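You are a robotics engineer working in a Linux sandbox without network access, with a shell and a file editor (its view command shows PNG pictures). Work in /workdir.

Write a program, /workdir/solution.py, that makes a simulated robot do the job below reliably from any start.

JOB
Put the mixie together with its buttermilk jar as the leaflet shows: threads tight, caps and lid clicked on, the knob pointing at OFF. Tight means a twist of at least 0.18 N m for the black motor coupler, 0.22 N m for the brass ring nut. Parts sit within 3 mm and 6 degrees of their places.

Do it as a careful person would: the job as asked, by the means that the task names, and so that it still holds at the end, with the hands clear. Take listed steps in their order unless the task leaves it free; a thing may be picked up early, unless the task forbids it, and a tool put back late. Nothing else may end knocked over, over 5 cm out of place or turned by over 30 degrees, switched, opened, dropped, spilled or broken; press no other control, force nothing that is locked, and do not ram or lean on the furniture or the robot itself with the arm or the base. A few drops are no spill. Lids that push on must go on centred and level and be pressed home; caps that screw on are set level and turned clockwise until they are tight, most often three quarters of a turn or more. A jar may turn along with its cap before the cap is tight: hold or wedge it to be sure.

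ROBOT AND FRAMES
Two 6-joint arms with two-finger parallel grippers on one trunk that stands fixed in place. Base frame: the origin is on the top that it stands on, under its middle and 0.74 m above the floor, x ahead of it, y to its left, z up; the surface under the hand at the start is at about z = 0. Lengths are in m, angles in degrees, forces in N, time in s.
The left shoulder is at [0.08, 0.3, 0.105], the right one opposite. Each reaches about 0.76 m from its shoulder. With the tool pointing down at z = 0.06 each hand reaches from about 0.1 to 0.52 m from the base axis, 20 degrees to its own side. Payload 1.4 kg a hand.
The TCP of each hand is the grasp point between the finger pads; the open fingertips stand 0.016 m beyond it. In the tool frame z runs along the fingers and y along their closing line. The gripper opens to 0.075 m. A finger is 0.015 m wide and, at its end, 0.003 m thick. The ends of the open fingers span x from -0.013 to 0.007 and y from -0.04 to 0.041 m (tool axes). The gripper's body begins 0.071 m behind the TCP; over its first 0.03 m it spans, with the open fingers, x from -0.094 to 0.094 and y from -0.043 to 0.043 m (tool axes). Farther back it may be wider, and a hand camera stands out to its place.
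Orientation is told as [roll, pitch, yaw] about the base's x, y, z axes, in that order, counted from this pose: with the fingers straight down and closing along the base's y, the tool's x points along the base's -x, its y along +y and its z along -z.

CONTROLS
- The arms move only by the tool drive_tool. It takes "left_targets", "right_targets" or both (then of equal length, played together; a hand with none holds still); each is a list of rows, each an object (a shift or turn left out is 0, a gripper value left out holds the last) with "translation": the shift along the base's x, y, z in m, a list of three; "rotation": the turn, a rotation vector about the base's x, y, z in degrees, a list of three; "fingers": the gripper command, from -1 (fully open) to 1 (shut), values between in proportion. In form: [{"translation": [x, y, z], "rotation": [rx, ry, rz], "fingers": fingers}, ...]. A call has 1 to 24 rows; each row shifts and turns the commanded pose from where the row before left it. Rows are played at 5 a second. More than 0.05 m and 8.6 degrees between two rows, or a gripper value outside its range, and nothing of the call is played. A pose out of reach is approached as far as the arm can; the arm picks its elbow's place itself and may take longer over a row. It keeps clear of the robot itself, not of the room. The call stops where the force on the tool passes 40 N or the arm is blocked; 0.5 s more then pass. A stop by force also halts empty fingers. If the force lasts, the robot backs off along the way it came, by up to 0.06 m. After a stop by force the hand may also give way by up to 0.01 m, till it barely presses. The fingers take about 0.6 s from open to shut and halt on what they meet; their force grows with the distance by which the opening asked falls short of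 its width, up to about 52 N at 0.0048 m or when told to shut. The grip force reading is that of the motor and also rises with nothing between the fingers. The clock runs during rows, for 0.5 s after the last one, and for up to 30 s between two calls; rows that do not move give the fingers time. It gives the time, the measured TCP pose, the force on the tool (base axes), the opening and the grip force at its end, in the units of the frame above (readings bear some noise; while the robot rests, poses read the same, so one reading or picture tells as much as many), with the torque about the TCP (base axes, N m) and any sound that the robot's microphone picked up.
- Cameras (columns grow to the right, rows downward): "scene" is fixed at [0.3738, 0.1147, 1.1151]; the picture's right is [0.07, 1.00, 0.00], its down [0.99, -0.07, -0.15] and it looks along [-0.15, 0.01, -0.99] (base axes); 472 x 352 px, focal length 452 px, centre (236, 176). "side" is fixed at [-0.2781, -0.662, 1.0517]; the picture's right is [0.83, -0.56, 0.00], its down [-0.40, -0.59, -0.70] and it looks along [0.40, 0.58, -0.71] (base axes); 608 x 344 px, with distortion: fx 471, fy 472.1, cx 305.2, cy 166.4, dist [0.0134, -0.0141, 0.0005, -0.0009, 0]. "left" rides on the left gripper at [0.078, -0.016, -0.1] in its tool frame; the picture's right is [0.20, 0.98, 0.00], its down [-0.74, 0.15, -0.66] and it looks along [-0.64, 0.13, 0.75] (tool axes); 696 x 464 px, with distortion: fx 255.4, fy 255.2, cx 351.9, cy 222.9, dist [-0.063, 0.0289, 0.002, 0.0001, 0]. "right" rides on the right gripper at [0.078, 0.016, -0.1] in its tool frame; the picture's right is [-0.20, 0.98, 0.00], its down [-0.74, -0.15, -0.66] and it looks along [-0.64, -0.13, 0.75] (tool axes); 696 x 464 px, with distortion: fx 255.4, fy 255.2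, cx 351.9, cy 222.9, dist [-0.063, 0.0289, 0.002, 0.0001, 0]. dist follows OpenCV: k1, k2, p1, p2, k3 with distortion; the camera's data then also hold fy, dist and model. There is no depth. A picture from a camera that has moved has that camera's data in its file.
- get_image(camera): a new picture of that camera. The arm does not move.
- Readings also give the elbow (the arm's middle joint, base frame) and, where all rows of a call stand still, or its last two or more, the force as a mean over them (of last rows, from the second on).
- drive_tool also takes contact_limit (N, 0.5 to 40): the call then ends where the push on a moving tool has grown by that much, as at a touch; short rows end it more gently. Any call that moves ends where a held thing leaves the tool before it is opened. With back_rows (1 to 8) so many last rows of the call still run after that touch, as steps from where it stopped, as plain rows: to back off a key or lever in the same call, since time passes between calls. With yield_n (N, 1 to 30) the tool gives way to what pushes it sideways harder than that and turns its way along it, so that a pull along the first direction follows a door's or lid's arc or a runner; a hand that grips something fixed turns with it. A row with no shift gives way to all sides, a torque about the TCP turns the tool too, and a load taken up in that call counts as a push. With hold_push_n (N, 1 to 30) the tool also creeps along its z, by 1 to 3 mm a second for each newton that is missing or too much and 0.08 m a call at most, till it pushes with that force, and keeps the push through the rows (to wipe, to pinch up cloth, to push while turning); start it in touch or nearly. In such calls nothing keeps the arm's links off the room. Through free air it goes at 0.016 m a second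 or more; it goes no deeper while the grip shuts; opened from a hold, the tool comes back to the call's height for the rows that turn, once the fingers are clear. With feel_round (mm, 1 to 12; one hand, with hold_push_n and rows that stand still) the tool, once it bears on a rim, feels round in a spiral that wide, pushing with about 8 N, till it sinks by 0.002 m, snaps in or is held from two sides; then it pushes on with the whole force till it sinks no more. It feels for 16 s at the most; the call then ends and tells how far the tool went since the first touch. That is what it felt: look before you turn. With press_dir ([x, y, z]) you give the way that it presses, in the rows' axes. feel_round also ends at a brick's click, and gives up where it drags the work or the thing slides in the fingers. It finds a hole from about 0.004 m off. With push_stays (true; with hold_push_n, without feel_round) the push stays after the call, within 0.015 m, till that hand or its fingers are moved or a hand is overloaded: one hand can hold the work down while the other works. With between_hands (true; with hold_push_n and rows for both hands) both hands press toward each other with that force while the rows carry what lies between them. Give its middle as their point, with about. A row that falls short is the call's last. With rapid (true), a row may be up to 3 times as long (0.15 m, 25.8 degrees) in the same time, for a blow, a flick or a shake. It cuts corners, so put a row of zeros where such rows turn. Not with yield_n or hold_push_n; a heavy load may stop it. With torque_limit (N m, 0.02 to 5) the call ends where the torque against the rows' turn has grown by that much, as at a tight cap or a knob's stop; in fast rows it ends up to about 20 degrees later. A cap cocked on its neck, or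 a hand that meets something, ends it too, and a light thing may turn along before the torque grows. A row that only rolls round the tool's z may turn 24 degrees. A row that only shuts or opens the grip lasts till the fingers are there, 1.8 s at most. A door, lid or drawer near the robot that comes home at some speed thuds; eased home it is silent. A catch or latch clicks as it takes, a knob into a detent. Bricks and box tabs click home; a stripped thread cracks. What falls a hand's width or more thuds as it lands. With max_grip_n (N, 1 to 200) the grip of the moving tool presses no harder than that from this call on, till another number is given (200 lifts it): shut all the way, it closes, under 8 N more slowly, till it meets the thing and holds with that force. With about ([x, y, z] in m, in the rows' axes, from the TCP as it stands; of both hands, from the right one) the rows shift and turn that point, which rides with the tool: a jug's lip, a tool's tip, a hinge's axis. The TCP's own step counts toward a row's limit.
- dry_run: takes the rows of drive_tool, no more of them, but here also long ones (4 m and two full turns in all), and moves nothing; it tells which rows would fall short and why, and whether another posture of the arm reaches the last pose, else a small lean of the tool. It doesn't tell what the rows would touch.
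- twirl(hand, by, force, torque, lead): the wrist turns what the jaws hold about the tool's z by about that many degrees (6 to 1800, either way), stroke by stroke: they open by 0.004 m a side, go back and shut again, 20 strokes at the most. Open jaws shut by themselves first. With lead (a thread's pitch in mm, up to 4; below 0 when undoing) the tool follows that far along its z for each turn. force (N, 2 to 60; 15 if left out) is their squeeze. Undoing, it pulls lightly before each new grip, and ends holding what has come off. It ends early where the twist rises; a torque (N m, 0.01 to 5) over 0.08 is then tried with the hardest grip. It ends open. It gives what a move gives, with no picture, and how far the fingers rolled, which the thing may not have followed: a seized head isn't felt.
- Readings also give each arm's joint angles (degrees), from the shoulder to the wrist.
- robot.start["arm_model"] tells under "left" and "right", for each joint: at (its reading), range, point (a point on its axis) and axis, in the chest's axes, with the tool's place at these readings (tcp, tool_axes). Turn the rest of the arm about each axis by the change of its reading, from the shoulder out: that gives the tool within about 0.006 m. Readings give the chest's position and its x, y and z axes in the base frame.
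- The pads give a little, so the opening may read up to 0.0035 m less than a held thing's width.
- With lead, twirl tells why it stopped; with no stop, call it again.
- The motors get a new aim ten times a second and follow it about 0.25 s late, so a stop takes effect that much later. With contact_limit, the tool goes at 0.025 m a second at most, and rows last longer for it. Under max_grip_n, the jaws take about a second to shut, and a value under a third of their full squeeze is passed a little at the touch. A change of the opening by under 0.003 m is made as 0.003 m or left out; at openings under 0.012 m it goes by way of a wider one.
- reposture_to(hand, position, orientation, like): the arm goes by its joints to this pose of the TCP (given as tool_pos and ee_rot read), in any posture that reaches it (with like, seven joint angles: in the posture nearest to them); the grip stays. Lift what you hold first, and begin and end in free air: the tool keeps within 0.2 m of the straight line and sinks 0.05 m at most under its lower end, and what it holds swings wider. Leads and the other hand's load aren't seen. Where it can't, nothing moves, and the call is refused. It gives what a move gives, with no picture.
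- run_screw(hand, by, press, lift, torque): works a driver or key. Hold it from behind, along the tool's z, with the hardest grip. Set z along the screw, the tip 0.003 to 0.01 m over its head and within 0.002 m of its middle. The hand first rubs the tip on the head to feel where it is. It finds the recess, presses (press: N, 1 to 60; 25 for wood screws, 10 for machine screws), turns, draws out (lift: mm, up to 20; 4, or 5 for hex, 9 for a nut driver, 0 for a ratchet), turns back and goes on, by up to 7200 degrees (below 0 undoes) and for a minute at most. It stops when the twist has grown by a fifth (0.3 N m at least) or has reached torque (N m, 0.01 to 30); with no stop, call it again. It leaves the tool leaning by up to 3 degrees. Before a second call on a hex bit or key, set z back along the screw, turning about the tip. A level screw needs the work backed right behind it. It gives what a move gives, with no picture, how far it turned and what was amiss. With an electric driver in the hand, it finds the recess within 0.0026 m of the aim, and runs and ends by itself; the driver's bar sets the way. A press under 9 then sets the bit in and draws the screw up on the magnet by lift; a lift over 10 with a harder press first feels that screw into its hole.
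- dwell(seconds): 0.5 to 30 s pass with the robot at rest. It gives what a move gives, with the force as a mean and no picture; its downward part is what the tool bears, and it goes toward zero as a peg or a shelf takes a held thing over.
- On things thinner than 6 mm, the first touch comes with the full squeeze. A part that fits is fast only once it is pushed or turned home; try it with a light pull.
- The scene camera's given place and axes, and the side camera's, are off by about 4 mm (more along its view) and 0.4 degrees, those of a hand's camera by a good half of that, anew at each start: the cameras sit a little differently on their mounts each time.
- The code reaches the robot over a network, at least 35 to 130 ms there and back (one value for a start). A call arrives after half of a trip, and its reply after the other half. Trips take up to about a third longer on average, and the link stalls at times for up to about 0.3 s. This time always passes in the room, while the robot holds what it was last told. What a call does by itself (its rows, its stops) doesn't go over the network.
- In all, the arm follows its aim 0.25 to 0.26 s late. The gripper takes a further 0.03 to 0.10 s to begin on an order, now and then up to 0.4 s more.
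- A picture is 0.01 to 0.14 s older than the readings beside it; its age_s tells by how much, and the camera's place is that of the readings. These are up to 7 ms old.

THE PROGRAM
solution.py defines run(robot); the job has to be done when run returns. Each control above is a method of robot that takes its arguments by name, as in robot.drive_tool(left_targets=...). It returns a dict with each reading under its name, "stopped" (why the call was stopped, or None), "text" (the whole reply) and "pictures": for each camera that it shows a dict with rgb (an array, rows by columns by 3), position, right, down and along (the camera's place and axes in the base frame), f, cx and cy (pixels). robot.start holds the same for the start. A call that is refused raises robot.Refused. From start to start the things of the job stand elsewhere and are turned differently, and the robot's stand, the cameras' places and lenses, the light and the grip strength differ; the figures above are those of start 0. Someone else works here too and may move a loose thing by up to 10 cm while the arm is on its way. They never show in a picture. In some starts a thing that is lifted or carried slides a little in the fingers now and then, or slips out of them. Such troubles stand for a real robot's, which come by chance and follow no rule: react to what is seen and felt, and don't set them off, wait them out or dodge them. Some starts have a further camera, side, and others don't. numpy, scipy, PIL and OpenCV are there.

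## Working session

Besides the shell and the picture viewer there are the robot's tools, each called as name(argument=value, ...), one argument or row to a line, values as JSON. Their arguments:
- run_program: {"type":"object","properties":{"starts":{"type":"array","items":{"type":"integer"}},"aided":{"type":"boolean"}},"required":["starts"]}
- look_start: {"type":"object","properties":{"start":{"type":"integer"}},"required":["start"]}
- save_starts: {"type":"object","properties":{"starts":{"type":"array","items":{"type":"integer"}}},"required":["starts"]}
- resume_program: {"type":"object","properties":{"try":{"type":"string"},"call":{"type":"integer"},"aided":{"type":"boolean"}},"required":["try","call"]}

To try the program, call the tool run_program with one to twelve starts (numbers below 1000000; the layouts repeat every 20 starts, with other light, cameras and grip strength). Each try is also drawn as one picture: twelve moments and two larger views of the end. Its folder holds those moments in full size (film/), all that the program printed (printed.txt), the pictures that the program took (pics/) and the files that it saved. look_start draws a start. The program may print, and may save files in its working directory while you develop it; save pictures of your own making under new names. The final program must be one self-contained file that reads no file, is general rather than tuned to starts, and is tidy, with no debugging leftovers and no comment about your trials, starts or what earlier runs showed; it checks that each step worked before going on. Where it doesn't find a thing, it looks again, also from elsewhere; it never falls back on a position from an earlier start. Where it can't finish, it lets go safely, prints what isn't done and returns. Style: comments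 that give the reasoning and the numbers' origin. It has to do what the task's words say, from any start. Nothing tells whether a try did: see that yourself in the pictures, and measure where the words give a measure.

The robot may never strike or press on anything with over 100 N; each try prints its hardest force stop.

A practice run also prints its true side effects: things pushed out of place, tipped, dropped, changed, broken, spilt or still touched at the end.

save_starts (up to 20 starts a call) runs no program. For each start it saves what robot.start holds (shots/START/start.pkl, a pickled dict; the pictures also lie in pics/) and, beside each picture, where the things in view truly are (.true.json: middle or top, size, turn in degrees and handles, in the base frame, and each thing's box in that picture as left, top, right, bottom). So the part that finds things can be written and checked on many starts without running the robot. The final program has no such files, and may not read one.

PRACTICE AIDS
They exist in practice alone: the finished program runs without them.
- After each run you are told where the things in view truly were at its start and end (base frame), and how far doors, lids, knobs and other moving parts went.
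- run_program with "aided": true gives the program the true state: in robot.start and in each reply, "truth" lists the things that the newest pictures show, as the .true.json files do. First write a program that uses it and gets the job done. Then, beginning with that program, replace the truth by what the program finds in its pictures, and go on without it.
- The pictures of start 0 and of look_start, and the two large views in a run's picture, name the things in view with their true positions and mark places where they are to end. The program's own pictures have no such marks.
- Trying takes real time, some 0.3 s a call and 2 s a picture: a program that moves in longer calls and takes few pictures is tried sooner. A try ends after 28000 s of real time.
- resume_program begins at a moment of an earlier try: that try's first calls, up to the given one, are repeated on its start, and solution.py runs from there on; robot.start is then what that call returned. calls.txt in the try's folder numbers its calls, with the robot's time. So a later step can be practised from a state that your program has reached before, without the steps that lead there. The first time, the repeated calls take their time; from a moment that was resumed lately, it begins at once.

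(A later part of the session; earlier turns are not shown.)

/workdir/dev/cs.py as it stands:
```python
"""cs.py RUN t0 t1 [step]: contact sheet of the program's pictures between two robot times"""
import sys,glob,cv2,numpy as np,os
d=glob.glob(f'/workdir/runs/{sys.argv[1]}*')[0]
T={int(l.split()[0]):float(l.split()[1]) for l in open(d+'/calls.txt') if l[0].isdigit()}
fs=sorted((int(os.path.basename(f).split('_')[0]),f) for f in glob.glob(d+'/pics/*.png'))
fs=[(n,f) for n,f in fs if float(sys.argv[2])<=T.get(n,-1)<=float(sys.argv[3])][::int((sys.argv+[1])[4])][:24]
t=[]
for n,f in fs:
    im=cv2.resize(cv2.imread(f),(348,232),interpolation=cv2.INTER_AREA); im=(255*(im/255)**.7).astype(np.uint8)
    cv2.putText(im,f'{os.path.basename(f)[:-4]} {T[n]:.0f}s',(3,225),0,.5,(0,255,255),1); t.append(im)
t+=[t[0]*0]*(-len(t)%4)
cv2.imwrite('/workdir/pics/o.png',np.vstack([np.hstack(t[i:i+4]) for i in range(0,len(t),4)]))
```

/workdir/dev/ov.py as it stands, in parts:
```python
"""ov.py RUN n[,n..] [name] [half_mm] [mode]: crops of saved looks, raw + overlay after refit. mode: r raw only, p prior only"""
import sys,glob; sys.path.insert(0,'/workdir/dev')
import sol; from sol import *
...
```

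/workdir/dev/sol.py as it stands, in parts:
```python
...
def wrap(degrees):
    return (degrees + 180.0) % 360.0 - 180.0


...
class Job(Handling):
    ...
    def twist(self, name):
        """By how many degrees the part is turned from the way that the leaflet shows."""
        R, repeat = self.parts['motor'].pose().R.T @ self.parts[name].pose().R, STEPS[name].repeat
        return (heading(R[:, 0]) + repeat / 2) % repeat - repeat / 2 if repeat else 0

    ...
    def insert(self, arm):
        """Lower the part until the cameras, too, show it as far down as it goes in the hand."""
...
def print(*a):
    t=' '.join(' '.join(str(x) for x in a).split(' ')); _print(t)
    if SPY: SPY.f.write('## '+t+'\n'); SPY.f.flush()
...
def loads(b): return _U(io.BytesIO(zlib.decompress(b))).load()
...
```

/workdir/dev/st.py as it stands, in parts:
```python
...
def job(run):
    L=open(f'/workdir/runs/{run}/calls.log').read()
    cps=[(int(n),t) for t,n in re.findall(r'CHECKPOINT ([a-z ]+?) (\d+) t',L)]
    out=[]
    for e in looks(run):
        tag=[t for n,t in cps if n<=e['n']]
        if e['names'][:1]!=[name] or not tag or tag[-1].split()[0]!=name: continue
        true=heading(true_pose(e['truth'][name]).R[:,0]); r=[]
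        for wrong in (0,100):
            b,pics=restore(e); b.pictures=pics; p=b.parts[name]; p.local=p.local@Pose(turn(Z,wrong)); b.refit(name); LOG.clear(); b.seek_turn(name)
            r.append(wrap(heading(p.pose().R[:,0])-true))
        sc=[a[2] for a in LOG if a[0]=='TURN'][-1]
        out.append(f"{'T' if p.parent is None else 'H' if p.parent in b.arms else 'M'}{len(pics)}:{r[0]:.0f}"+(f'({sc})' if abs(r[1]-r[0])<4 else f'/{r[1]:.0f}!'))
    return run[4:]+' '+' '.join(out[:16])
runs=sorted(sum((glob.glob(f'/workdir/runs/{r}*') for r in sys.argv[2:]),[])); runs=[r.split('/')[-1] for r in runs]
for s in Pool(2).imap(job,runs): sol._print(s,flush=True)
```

View /workdir/pics/o1.png

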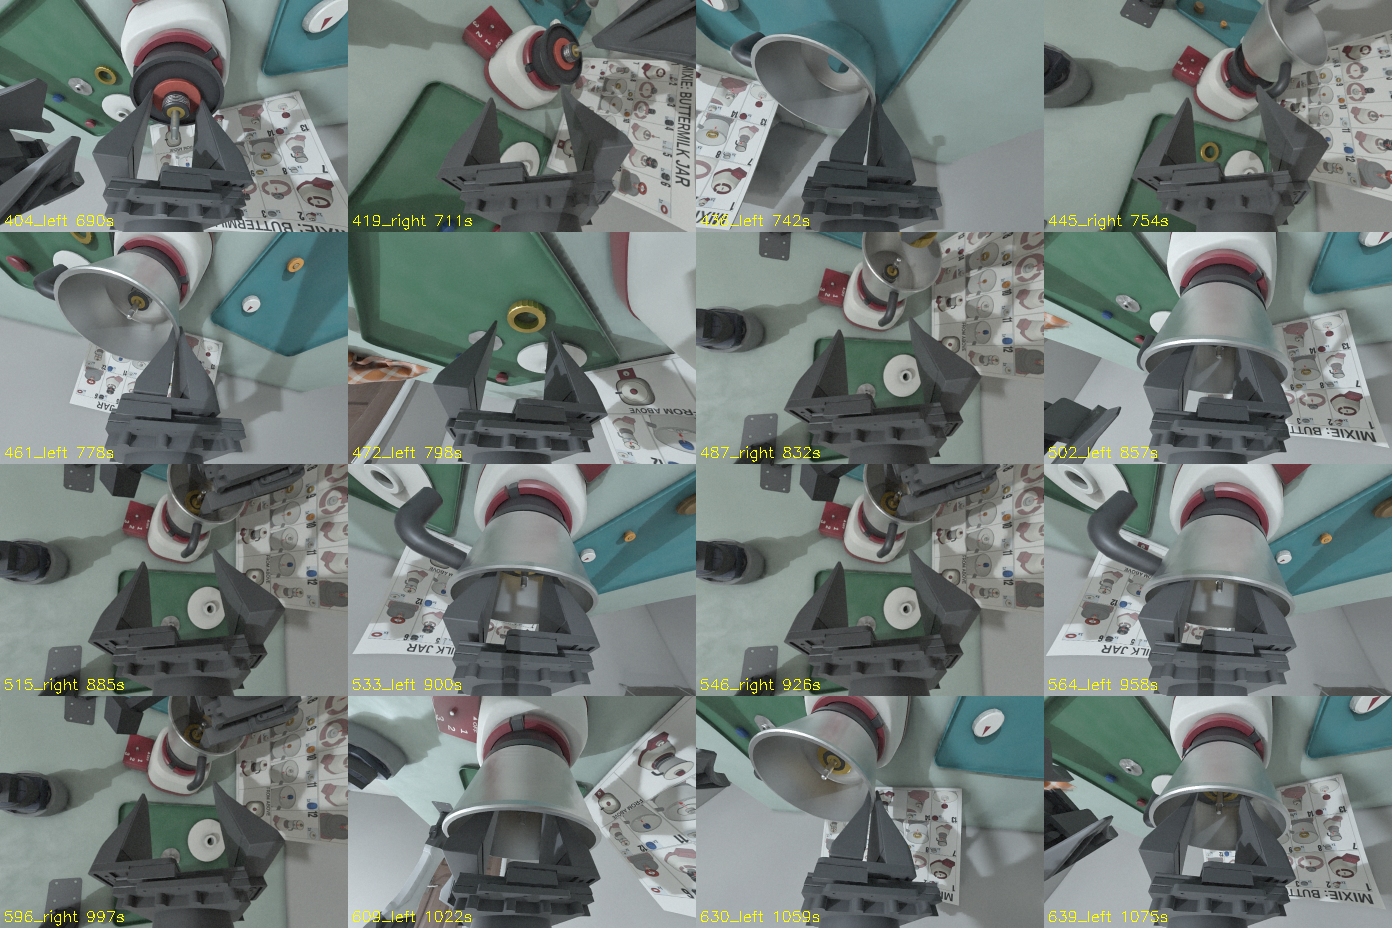

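View /workdir/pics/o.png

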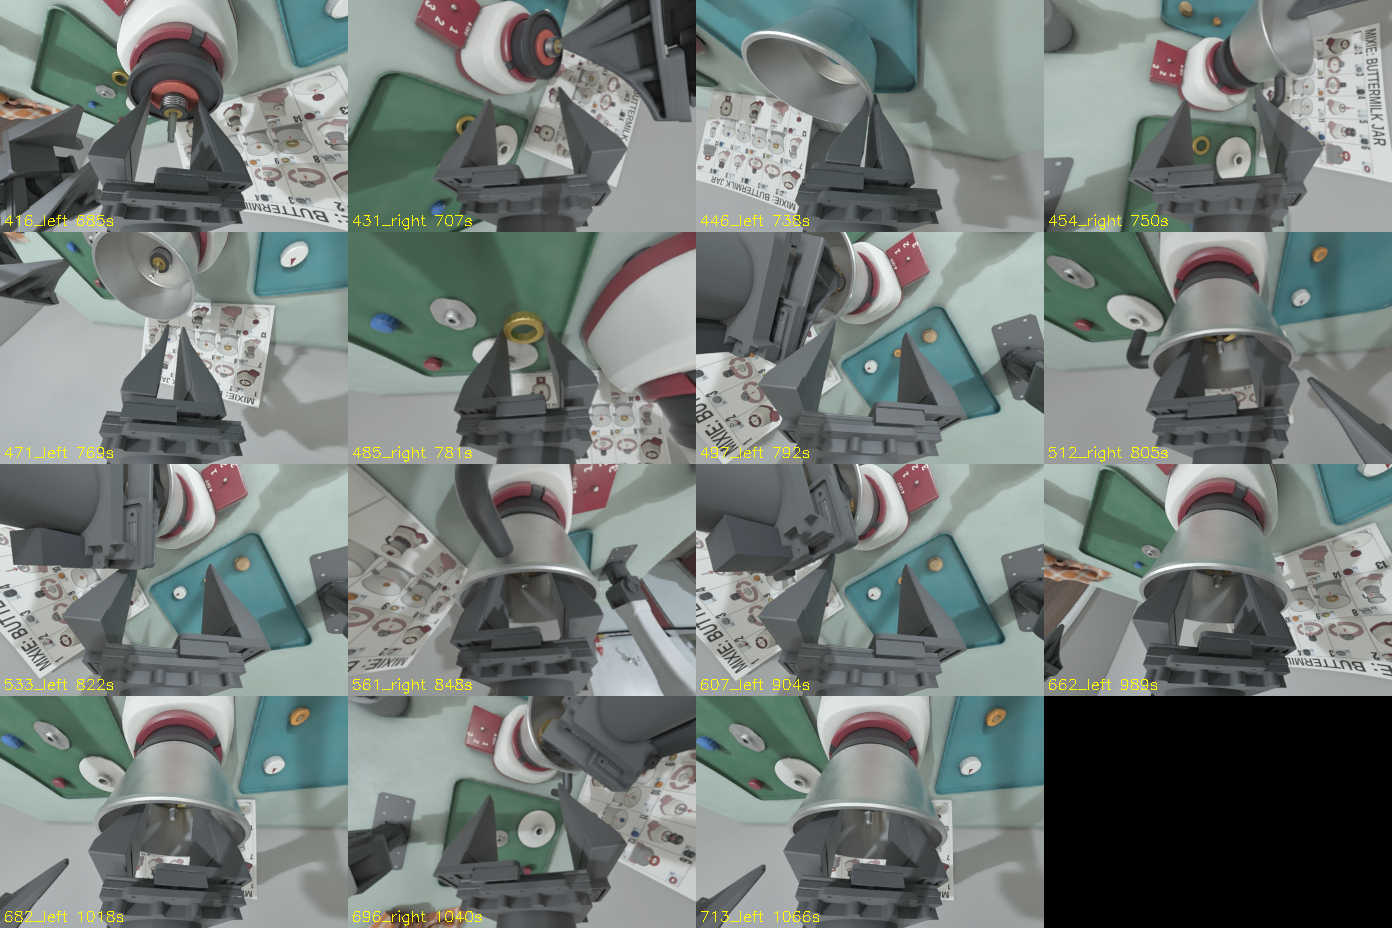

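```bash
cd /workdir && cat > dev/jd.py <<'EOF'
import sys,glob,re; sys.path.insert(0,'/workdir/dev')
from ov import *
for d in sorted(sum((glob.glob(f'runs/{r}*') for r in sys.argv[1:]),[])):
    L=open(d+'/calls.log').read(); o=[]
    for t,n in re.findall(r'CHECKPOINT ([a-z ]+?) (\d+) t',L):
        if t in ('nut','nut down','spacer','end') or t=='jar' and o:
            b,tr,_=loads(open(f'{d}/state_{n}.bin','rb').read())
            o.append(f"{t.replace(' ','_')}:{b.twist('jar'):.1f}/{wrap(tr['jar']['yaw']-tr['motor']['yaw']):.0f}"+(b.parts['nut'].parent.side[0] if t=='nut down' else ''))
    print(d[5:],' '.join(o))
EOF
python3 dev/jd.py 027 029 030
```

```text
027_start102 nut:1.9/2 nut_down:1.6/2l spacer:-2.4/-2 end:-2.0/-2
027_start103 nut:1.9/2 nut_down:1.6/2l spacer:-0.4/-1 end:0.0/1
027_start105 nut:1.9/2 nut_down:1.6/2r nut:-4.0/-2 nut_down:-3.2/-2l jar:-4.7/-1 jar:5.7/5 nut:0.8/1 nut_down:0.3/0l spacer:-1.3/-1 end:-0.2/0
027_start106 nut:0.7/0 nut_down:0.6/0l jar:37.5/-63 jar:4.7/-100 nut:0.1/-103 nut_down:-0.0/-102l jar:35.4/-100 nut:3.3/-135 nut_down:3.1/-134l jar:38.2/-132 nut:-0.4/-169 nut_down:-0.9/-169l jar:36.3/-166 nut:-1.2/159 nut_down:-1.2/159l spacer:-1.3/158 end:-0.7/159
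027_start108 nut:1.4/1 nut_down:1.2/1r nut:0.9/-1 nut_down:0.4/-1l jar:-5.3/-3 nut:4.4/4 nut_down:4.6/4r spacer:1.4/2 end:3.2/3
027_start109 nut:0.7/4 nut_down:0.3/4l spacer:1.7/1 end:2.2/3
027_start110 nut:2.6/2 nut_down:3.0/2l spacer:-1.1/-1 end:-0.2/0
027_start111 nut:1.9/2 nut_down:1.9/2l spacer:-1.7/-2 end:-0.8/-1
027_start112 nut:1.9/1 nut_down:1.9/1l spacer:-0.2/-1 end:-0.1/0
027_start113 nut:0.2/0 nut_down:0.1/0l jar:-8.0/-6 nut:2.7/2 nut_down:2.7/2l spacer:0.3/0 end:0.8/1
027_start114 nut:1.6/1 nut_down:1.0/1l spacer:-2.2/-2 end:-1.8/-2
027_start117 nut:1.3/2 nut_down:1.4/2l spacer:-3.7/-4 end:-3.2/-3
029_start120 nut:3.1/3 nut_down:2.7/3l spacer:1.5/2 end:2.4/3
029_start121 nut:2.2/2 nut_down:1.8/2l spacer:-0.4/0 end:0.4/1
029_start124 nut:3.3/3 nut_down:3.0/3l spacer:0.2/0 end:0.7/1
029_start125 nut:3.1/3 nut_down:2.9/3r spacer:-1.0/-1 end:0.3/0
029_start126 nut:3.4/3 nut_down:2.8/2l spacer:0.0/0 end:0.1/1
029_start127 nut:2.1/2 nut_down:1.7/2l spacer:-1.0/-1 end:-0.0/1
029_start128 nut:4.0/3 nut_down:3.3/3r spacer:1.0/1 spacer:0.9/1 end:2.1/2
029_start133 nut:2.0/1 nut_down:1.9/1l spacer:0.0/0 end:0.7/0
029_start135 nut:3.1/3 nut_down:2.9/3l spacer:-0.5/0 end:0.6/1
029_start136 nut:3.5/3 nut_down:3.1/3l spacer:1.2/1 end:2.3/3
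029_start138 nut:3.0/3 nut_down:2.7/3l spacer:0.5/1 end:1.2/2
029_start139 nut:2.9/2 nut_down:2.6/2l spacer:-1.5/-2 end:-0.9/-1
030_start133 nut:2.7/3 nut_down:2.8/3l spacer:0.3/1
030_start135 nut:3.0/3 nut_down:2.5/3l spacer:0.9/1 end:1.8/2
030_start142 nut:2.6/3 nut_down:2.2/3l spacer:-0.5/0 end:0.3/1
030_start143 nut:3.2/4 nut_down:3.0/4l spacer:0.7/1 end:1.7/3
030_start145 nut:3.7/3 nut_down:3.1/3r spacer:-3.0/-3 end:-1.6/-1
030_start148 nut:2.6/2 nut_down:2.6/2r spacer:1.6/1 end:2.1/2
030_start149 nut:3.7/4 nut_down:3.5/4l spacer:0.6/1
030_start150 nut:3.3/3 nut_down:3.1/3l spacer:0.3/1 end:1.6/2
030_start151 nut:3.3/3 nut_down:2.7/3l spacer:-1.2/-1 end:-0.4/-1
030_start152 nut:2.2/-86 nut_down:2.6/-86l jar:-86.6/-86 nut:4.7/5 nut_down:4.6/5l spacer:2.4/2 end:3.1/3
030_start154 nut:3.2/3 nut_down:2.8/3l spacer:-0.3/0 end:0.4/1
030_start157 nut:3.1/4 nut_down:3.0/4l spacer:-1.2/-1 end:-0.2/0
```

```bash
cd /workdir; cat > dev/nd.py <<'EOF'
import sys,glob,re; sys.path.insert(0,'/workdir/dev')
from ov import *
for d in sorted(sum((glob.glob(f'runs/{r}*') for r in sys.argv[1:]),[])):
    L=open(d+'/calls.log').read(); o=[]
    for t,n in re.findall(r'CHECKPOINT ([a-z ]+?) (\d+) t',L):
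        if t in ('jar','nut down','whipper'):
            b,tr,_=loads(open(f'{d}/state_{n}.bin','rb').read()); m=tr['motor']['yaw']
            if t=='jar': o.append(f"seal {tr['seal']['foot_top_z']} t{tr['seal']['tilt']} coup {wrap(tr['coupler']['yaw']-m):.0f}")
            elif t=='nut down': o.append(f"nut0 {wrap(tr['nut']['yaw']-m):.0f}")
            else: o.append(f"foot {wrap(tr['foot']['yaw']-m):.0f} {tr['foot']['foot_top_z'][0]} nut {wrap(tr['nut']['yaw']-m):.0f} {tr['nut']['foot_top_z']} jar {tr['jar']['foot_top_z']} seal {tr['seal']['foot_top_z']}")
    print(d[5:],' '.join(o))
EOF
python3 dev/nd.py 029 030; python3 dev/cs.py 031_start202 620 760 2
```

```text
029_start120 seal [0.143, 0.148] t0 coup 47 nut0 16 foot -121 0.1 nut 8 [0.152, 0.163] jar [0.148, 0.216] seal [0.143, 0.148]
029_start121 seal [0.143, 0.148] t0 coup 36 seal [0.143, 0.148] t0 coup 36 nut0 18 foot -121 0.1 nut 9 [0.152, 0.163] jar [0.148, 0.216] seal [0.143, 0.148] foot -121 0.1 nut 9 [0.152, 0.163] jar [0.148, 0.216] seal [0.143, 0.148]
029_start124 seal [0.143, 0.148] t0 coup -12 nut0 3 foot -121 0.1 nut -5 [0.152, 0.163] jar [0.148, 0.216] seal [0.143, 0.148]
029_start125 seal [0.143, 0.148] t0 coup 38 nut0 29 foot -121 0.1 nut 19 [0.152, 0.163] jar [0.148, 0.216] seal [0.143, 0.148]
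029_start126 seal [0.143, 0.149] t1 coup 38 nut0 22 foot -122 0.1 nut 12 [0.152, 0.163] jar [0.148, 0.216] seal [0.143, 0.148]
029_start127 seal [0.143, 0.148] t0 coup 62 nut0 25 foot -122 0.1 nut 16 [0.152, 0.163] jar [0.148, 0.216] seal [0.143, 0.148]
029_start128 seal [0.143, 0.148] t0 coup 37 nut0 39 foot -1 0.1 nut 29 [0.152, 0.163] jar [0.148, 0.216] seal [0.143, 0.148]
029_start133 seal [0.143, 0.148] t0 coup 10 nut0 -20 foot -122 0.1 nut -28 [0.152, 0.163] jar [0.148, 0.216] seal [0.143, 0.148]
029_start135 seal [0.143, 0.148] t0 coup 49 nut0 18 foot -121 0.1 nut 8 [0.152, 0.163] jar [0.148, 0.216] seal [0.143, 0.148]
029_start136 seal [0.143, 0.148] t0 coup 40 nut0 13 foot -122 0.1 nut 4 [0.152, 0.163] jar [0.148, 0.216] seal [0.143, 0.148]
029_start138 seal [0.143, 0.148] t0 coup 31 nut0 -1 foot -121 0.1 nut -10 [0.152, 0.163] jar [0.148, 0.216] seal [0.143, 0.148]
029_start139 seal [0.143, 0.148] t0 coup 44 seal [0.143, 0.148] t0 coup 44 nut0 12 foot -122 0.1 nut 3 [0.152, 0.163] jar [0.148, 0.216] seal [0.143, 0.148]
030_start133 seal [0.143, 0.15] t1 coup 9 seal [0.143, 0.15] t1 coup 9 nut0 -7 foot -121 0.1 nut -16 [0.152, 0.163] jar [0.148, 0.216] seal [0.143, 0.148]
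030_start135 seal [0.143, 0.148] t0 coup 15 seal [0.143, 0.148] t0 coup 15 nut0 18 foot -121 0.1 nut 10 [0.152, 0.163] jar [0.148, 0.216] seal [0.143, 0.148]
030_start142 seal [0.143, 0.148] t0 coup 44 seal [0.143, 0.148] t0 coup 44 nut0 28 foot -122 0.1 nut 19 [0.152, 0.163] jar [0.148, 0.216] seal [0.143, 0.148]
030_start143 seal [0.144, 0.149] t0 coup 32 nut0 1 foot -121 0.1 nut -9 [0.152, 0.163] jar [0.148, 0.216] seal [0.143, 0.148] foot -121 0.1 nut -9 [0.152, 0.163] jar [0.148, 0.216] seal [0.143, 0.148]
030_start145 seal [0.143, 0.149] t0 coup 50 nut0 29 foot -121 0.1 nut 20 [0.152, 0.163] jar [0.148, 0.216] seal [0.143, 0.148]
030_start148 seal [0.143, 0.149] t1 coup 49 nut0 38 foot -121 0.1 nut 29 [0.152, 0.163] jar [0.148, 0.216] seal [0.143, 0.148]
030_start149 seal [0.143, 0.148] t0 coup 33 nut0 5 foot -121 0.1 nut -6 [0.152, 0.163] jar [0.148, 0.216] seal [0.143, 0.148]
030_start150 seal [0.143, 0.149] t0 coup 27 nut0 0 foot -121 0.1 nut -10 [0.152, 0.163] jar [0.148, 0.216] seal [0.143, 0.148] foot -121 0.1 nut -10 [0.152, 0.163] jar [0.148, 0.216] seal [0.143, 0.148]
030_start151 seal [0.144, 0.149] t0 coup 39 nut0 14 foot -122 0.1 nut 5 [0.152, 0.163] jar [0.148, 0.216] seal [0.143, 0.148]
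030_start152 seal [0.144, 0.149] t0 coup 30 nut0 14 seal [0.143, 0.148] t0 coup 30 nut0 -131 foot -121 0.1 nut 4 [0.152, 0.163] jar [0.148, 0.216] seal [0.143, 0.148]
030_start154 seal [0.144, 0.149] t0 coup 15 nut0 14 foot -122 0.1 nut 6 [0.152, 0.163] jar [0.148, 0.216] seal [0.143, 0.148]
030_start157 seal [0.144, 0.15] t1 coup 34 nut0 21 foot -121 0.1 nut 6 [0.152, 0.163] jar [0.148, 0.216] seal [0.143, 0.148]
```

View /workdir/pics/o.png

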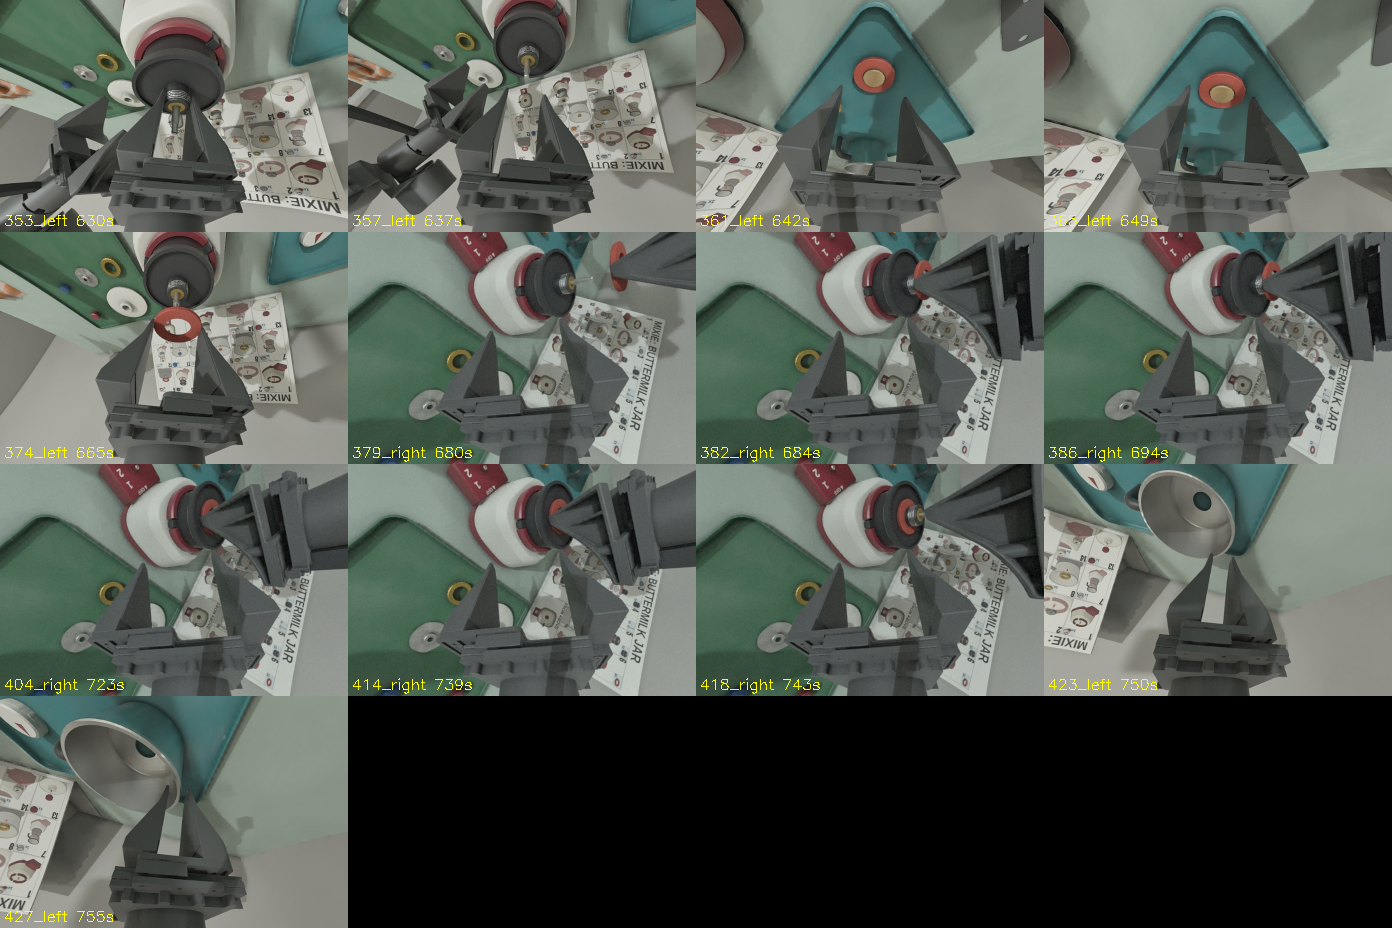

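```bash
cd /workdir; awk '$1>=470 && $1<=660 {printf "%s:%.1f%s ", $1, $2-p, ($4=="get_image"?"I":""); } {p=$2}' runs/031_start202/calls.txt; python3 dev/cs.py 031_start202 930 1060 1
```

```text
470:2.3 471:5.2 472:1.2 473:3.9 474:1.8 475:0.1I 476:0.1I 477:2.2 478:5.8 479:1.2 480:3.8 481:0.1I 482:0.1I 483:2.3 484:4.8 485:1.2 486:3.9 487:0.1I 488:0.1I 489:2.2 490:5.2 491:1.2 492:3.9 493:0.1I 494:0.1I 495:2.2 496:4.7 497:1.2 498:3.8 499:0.1I 500:0.1I 501:2.3 502:5.4 503:1.2 504:3.9 505:0.1I 506:0.1I 507:2.2 508:5.3 509:1.2 510:3.8 511:0.1I 512:0.1I 513:2.3 514:5.2 515:1.2 516:3.9 517:0.0I 518:0.1I 519:2.3 520:5.7 521:1.2 522:3.8 523:0.1I 524:0.1I 525:2.5 526:2.4 527:1.3 528:0.8 529:1.2 530:2.0 531:0.1I 532:0.1I 533:2.3 534:6.8 535:1.3 536:0.8 537:0.8 538:0.8 539:1.6 540:3.5 541:0.1I 542:0.1I 543:12.7 544:0.1I 545:1.6 546:0.1I 547:1.9 548:0.1I 549:1.9 550:1.9 551:3.0 552:2.0 553:0.1I 554:4.9 555:0.1I 556:2.1 557:0.0I 558:0.1I 559:2.7 560:0.1I 561:0.1I 562:2.5 563:1.9 564:1.8 565:1.8 566:1.8 567:0.1I 568:0.1I 569:2.6 570:1.8 571:1.8 572:1.8 573:1.8 574:0.2I 575:0.0I 576:2.6 577:1.8 578:1.9 579:1.8 580:1.8 581:0.1I 582:0.1I 583:2.2 584:1.6 585:1.6 586:1.7 587:1.4 588:0.1I 589:0.1I 590:2.3 591:3.2 592:0.1I 593:0.1I 594:7.4 595:1.0 596:4.7 597:0.1I 598:1.8 599:0.1I 600:2.0 601:1.8 602:1.8 603:1.9 604:0.0I 605:2.1 606:1.8 607:2.2 608:2.0 609:0.1I 610:5.5 611:0.1I 612:6.1 613:1.0 614:0.0I 615:0.2I 616:2.7 617:0.1I 618:0.0I 619:2.7 620:1.8 621:1.8 622:1.8 623:1.8 624:0.1I 625:0.1I 626:2.7 627:1.8 628:0.1I 629:0.1I 630:2.7 631:1.8 632:1.8 633:1.8 634:1.8 635:0.1I 636:0.1I 637:2.6 638:1.8 639:1.8 640:1.8 641:1.8 642:0.1I 643:0.1I 644:2.4 645:1.6 646:1.6 647:1.5 648:0.0I 649:0.1I 650:2.4 651:2.9 652:0.1I 653:0.1I 654:9.5 655:1.0 656:5.5 657:0.1I 658:1.6 659:0.1I 660:2.0 
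```

View /workdir/pics/o.png

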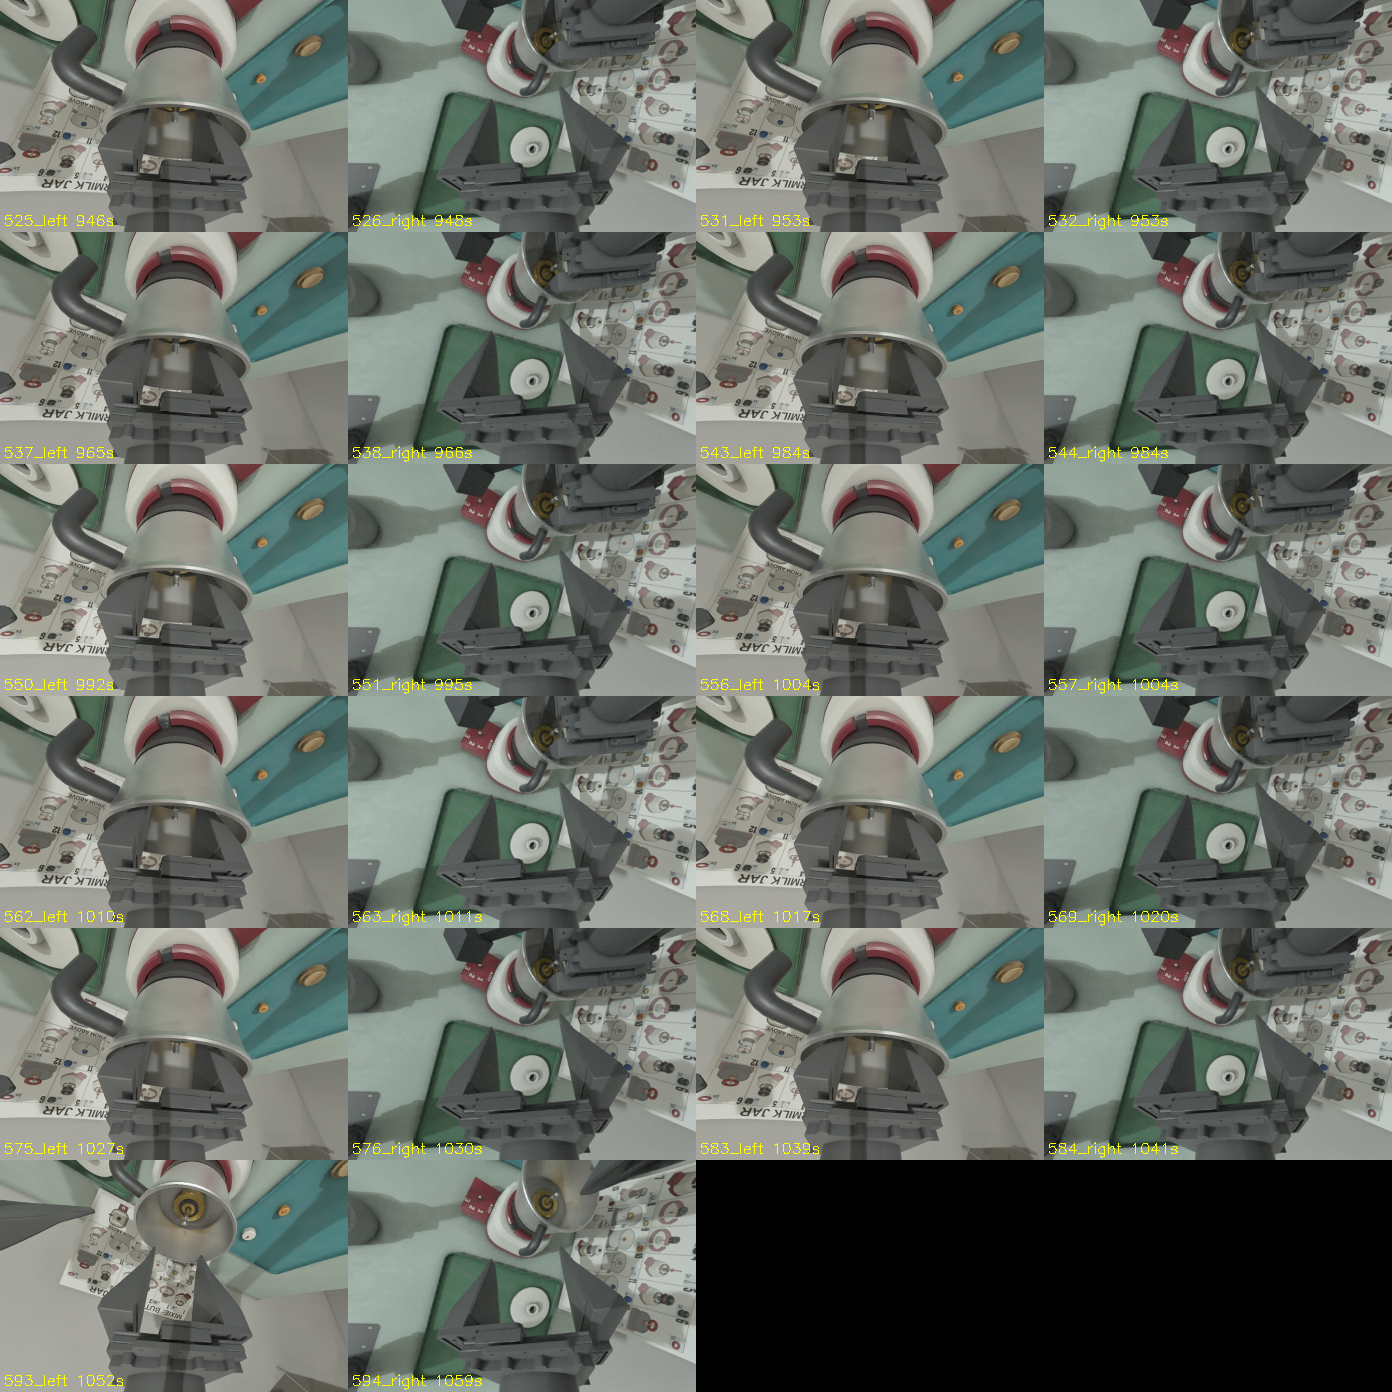

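```bash
cd /workdir && cat > solution.py <<'EOF'
def run(robot):
    def tr(o):
        return [(t['name'][-4:], t['yaw'], t['foot_top_z']) for t in o.get('truth') or [] if t['name'][-3:] in ('nut','jar','oot','tor','eal')]
    def both():
        return tr(robot.get_image(camera='right'))
    print(robot.start['left_ft_torque'], robot.start['left_finger_gap'], robot.start['left_ee_rot'], both())
    for k in range(4):
        o=robot.drive_tool(left_targets=[{'rotation':[0,0,-2]}])
        print(o['left_ft_torque'], o['left_ee_rot'], both())
    raise SystemExit
EOF
```

```text
(no output)
```

resume_program(
  try="031_start202",
  call=538,
  aided=true,
)

```text
start 202: the program ran to its end; ended at 970 s after 9 calls; force stops 0; side effects: mx ring is still touched; picture: runs/032_start202/film.png
truly, at the start (base frame, m): mixie motor middle [0.311, 0.114, 0.059], turned -99.0 degrees; grey drip shield middle [0.238, -0.062, 0.008], turned -91.0 degrees; jar spindle middle [0.235, -0.222, 0.042], turned -91.0 degrees; black jar foot middle [0.232, 0.497, 0.037], turned -87.0 degrees; red seal middle [0.225, 0.321, 0.015], turned -87.0 degrees; steel mixie jar middle [0.401, 0.476, 0.038], turned -87.0 degrees; orange spacer middle [0.315, 0.326, 0.016], turned -87.0 degrees; wavy whipper middle [0.326, -0.158, 0.01], turned -91.0 degrees; black motor coupler middle [0.237, -0.142, 0.014], turned -91.0 degrees; brass ring nut middle [0.328, -0.069, 0.01], turned -91.0 degrees; blue spindle cap middle [0.325, -0.248, 0.013], turned -91.0 degrees; white jar lid middle [0.437, -0.111, 0.018], turned -91.0 degrees; red lid stopper middle [0.439, -0.261, 0.015], turned -91.0 degrees; speed knob middle [0.41, 0.332, 0.013], turned -87.0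 degrees; dark green tray middle [0.351, -0.169, 0.007], turned -91.0 degrees; teal tray middle [0.329, 0.427, 0.011], turned -87.0 degrees
truly, at the end (base frame, m): mixie motor middle [0.311, 0.114, 0.059], turned -99.0 degrees; grey drip shield middle [0.34, 0.11, 0.104], turned -61.0 degrees; jar spindle middle [0.341, 0.109, 0.157], turned -52.0 degrees; black jar foot middle [0.339, 0.107, 0.133], turned 139.0 degrees; red seal middle [0.34, 0.109, 0.145], turned -159.0 degrees; steel mixie jar middle [0.336, 0.089, 0.182], turned -100.0 degrees; orange spacer middle [0.315, 0.326, 0.016], turned -87.0 degrees; wavy whipper middle [0.326, -0.158, 0.01], turned -91.0 degrees; black motor coupler middle [0.341, 0.109, 0.117], turned -57.0 degrees; brass ring nut middle [0.341, 0.109, 0.157], turned -84.0 degrees; blue spindle cap middle [0.325, -0.248, 0.013], turned -91.0 degrees; white jar lid middle [0.437, -0.111, 0.018], turned -91.0 degrees; red lid stopper middle [0.439, -0.261, 0.015], turned -91.0 degrees; speed knob middle [0.41, 0.332, 0.013], turned -87.0 degrees; dark green tray middle [0.351, -0.169, 0.007], turned -91.0 degrees; mixie leaflet middle [0.638, 0.11, 0.133], turned -90.0 degrees
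[0.08, 0.1, 0.62] 0.0425 [-0.6, -14.9, 18.3] [('otor', -99.0, [0.0, 0.117]), ('foot', 139.0, [0.1, 0.165]), ('seal', -159.0, [0.143, 0.148]), (' jar', -100.0, [0.148, 0.216]), (' nut', -82.0, [0.152, 0.163])]
[0.14, 0.12, 0.8] [-0.7, -14.9, 17.1] [('otor', -99.0, [0.0, 0.117]), ('foot', 139.0, [0.1, 0.165]), ('seal', -159.0, [0.143, 0.148]), (' jar', -100.0, [0.148, 0.216]), (' nut', -83.0, [0.152, 0.163])]
[0.03, 0.07, 0.73] [-0.8, -15.0, 15.8] [('otor', -99.0, [0.0, 0.117]), ('foot', 139.0, [0.1, 0.165]), ('seal', -159.0, [0.143, 0.148]), (' jar', -100.0, [0.148, 0.216]), (' nut', -84.0, [0.152, 0.163])]
[0.1, 0.09, 0.8] [-0.9, -15.0, 13.7] [('otor', -99.0, [0.0, 0.117]), ('foot', 139.0, [0.1, 0.165]), ('seal', -159.0, [0.143, 0.148]), (' jar', -100.0, [0.148, 0.216]), (' nut', -84.0, [0.152, 0.163])]
[0.03, 0.1, 0.69] [-0.9, -15.3, 11.6] [('otor', -99.0, [0.0, 0.117]), ('foot', 139.0, [0.1, 0.165]), ('seal', -159.0, [0.143, 0.148]), (' jar', -100.0, [0.148, 0.216]), (' nut', -84.0, [0.152, 0.163])]
```

```bash
cd /workdir; tail -2 runs/031_start202/calls.txt; cat > solution.py <<'EOF'
def run(robot):
    robot.get_image(camera='right')
    raise RuntimeError('probe only')
EOF
```

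```text
866 1540.5 s drive_tool
867 1541.5 s drive_tool
```

View /workdir/runs/031_start202/film.png

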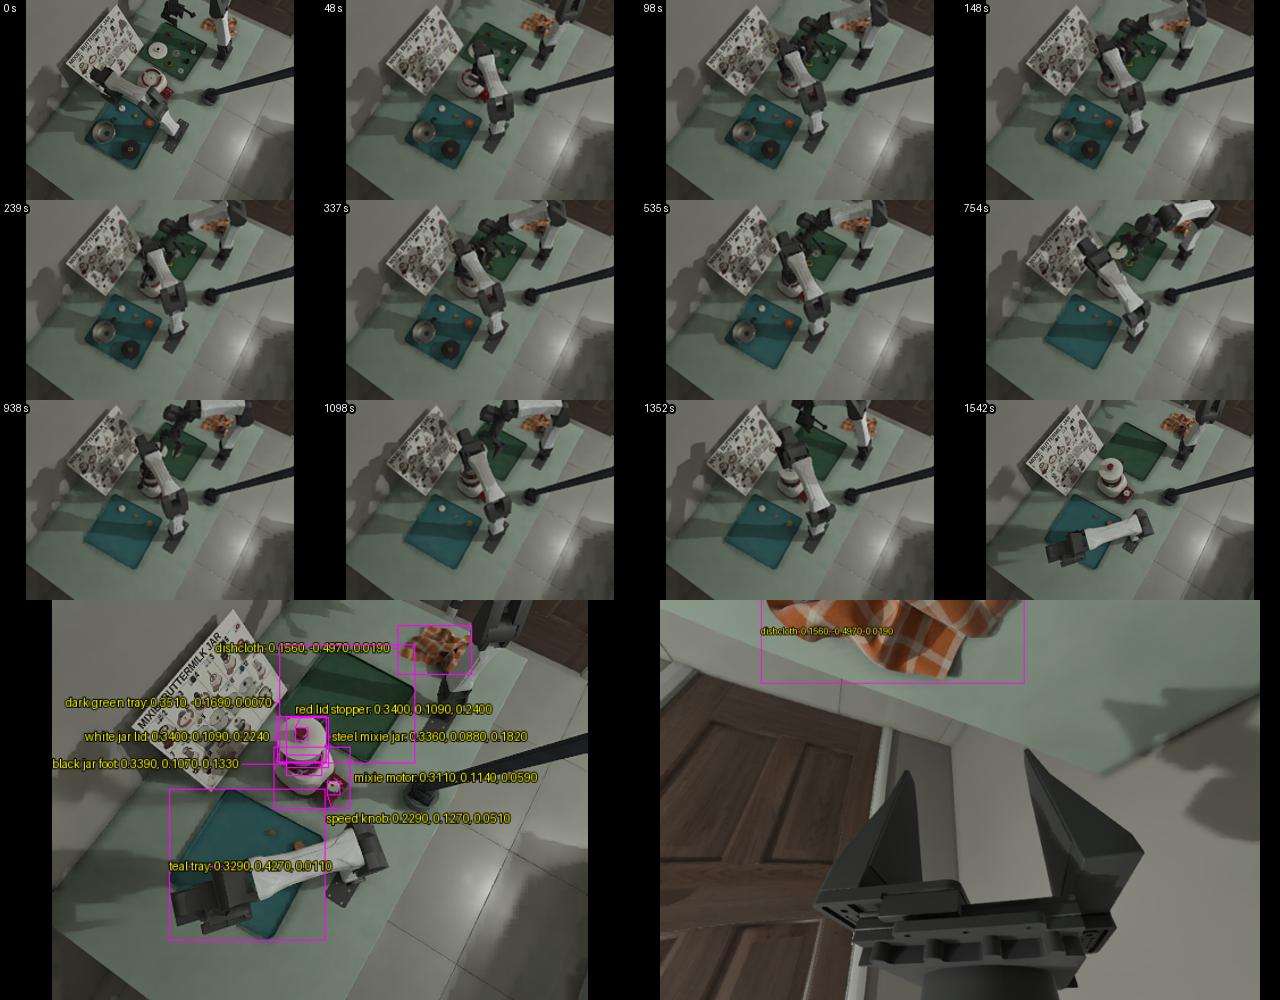

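resume_program(
  try="031_start202",
  call=867,
  aided=true,
)

```text
start 202: the program crashed; ended at 1542 s after 1 calls; force stops 0; side effects: none; picture: runs/033_start202/film.png
truly, at the start (base frame, m): mixie motor middle [0.311, 0.114, 0.059], turned -99.0 degrees; grey drip shield middle [0.238, -0.062, 0.008], turned -91.0 degrees; jar spindle middle [0.235, -0.222, 0.042], turned -91.0 degrees; black jar foot middle [0.232, 0.497, 0.037], turned -87.0 degrees; red seal middle [0.225, 0.321, 0.015], turned -87.0 degrees; steel mixie jar middle [0.401, 0.476, 0.038], turned -87.0 degrees; orange spacer middle [0.315, 0.326, 0.016], turned -87.0 degrees; wavy whipper middle [0.326, -0.158, 0.01], turned -91.0 degrees; black motor coupler middle [0.237, -0.142, 0.014], turned -91.0 degrees; brass ring nut middle [0.328, -0.069, 0.01], turned -91.0 degrees; blue spindle cap middle [0.325, -0.248, 0.013], turned -91.0 degrees; white jar lid middle [0.437, -0.111, 0.018], turned -91.0 degrees; red lid stopper middle [0.439, -0.261, 0.015], turned -91.0 degrees; speed knob middle [0.41, 0.332, 0.013], turned -87.0 degrees; dark green tray middle [0.351, -0.169, 0.007], turned -91.0 degrees; teal tray middle [0.329, 0.427, 0.011], turned -87.0 degrees
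truly, at the end (base frame, m): mixie motor middle [0.311, 0.114, 0.059], turned -99.0 degrees; jar spindle middle [0.34, 0.108, 0.157], turned -52.0 degrees; black jar foot middle [0.339, 0.107, 0.133], turned 140.0 degrees; steel mixie jar middle [0.336, 0.088, 0.182], turned -99.0 degrees; orange spacer middle [0.34, 0.109, 0.169], turned -125.0 degrees; wavy whipper middle [0.34, 0.109, 0.179], turned -63.0 degrees; blue spindle cap middle [0.34, 0.108, 0.194], turned -61.0 degrees; white jar lid middle [0.34, 0.109, 0.224], turned -93.0 degrees; red lid stopper middle [0.34, 0.109, 0.24], turned -15.0 degrees; speed knob middle [0.229, 0.127, 0.051], turned -98.0 degrees; dishcloth middle [0.156, -0.497, 0.019], its own corners [[0.114, -0.474, 0.001], [0.111, -0.553, 0.007], [0.253, -0.544, 0.002], [0.3, -0.422, 0.001]], 27% lying open; teal tray middle [0.329, 0.427, 0.011], turned -87.0 degrees; dark green tray middle [0.351, -0.169, 0.007], turned -91.0 degrees
Traceback (most recent call last):
  File "solution.py", line 3, in run
    raise RuntimeError('probe only')
RuntimeError: probe only
```

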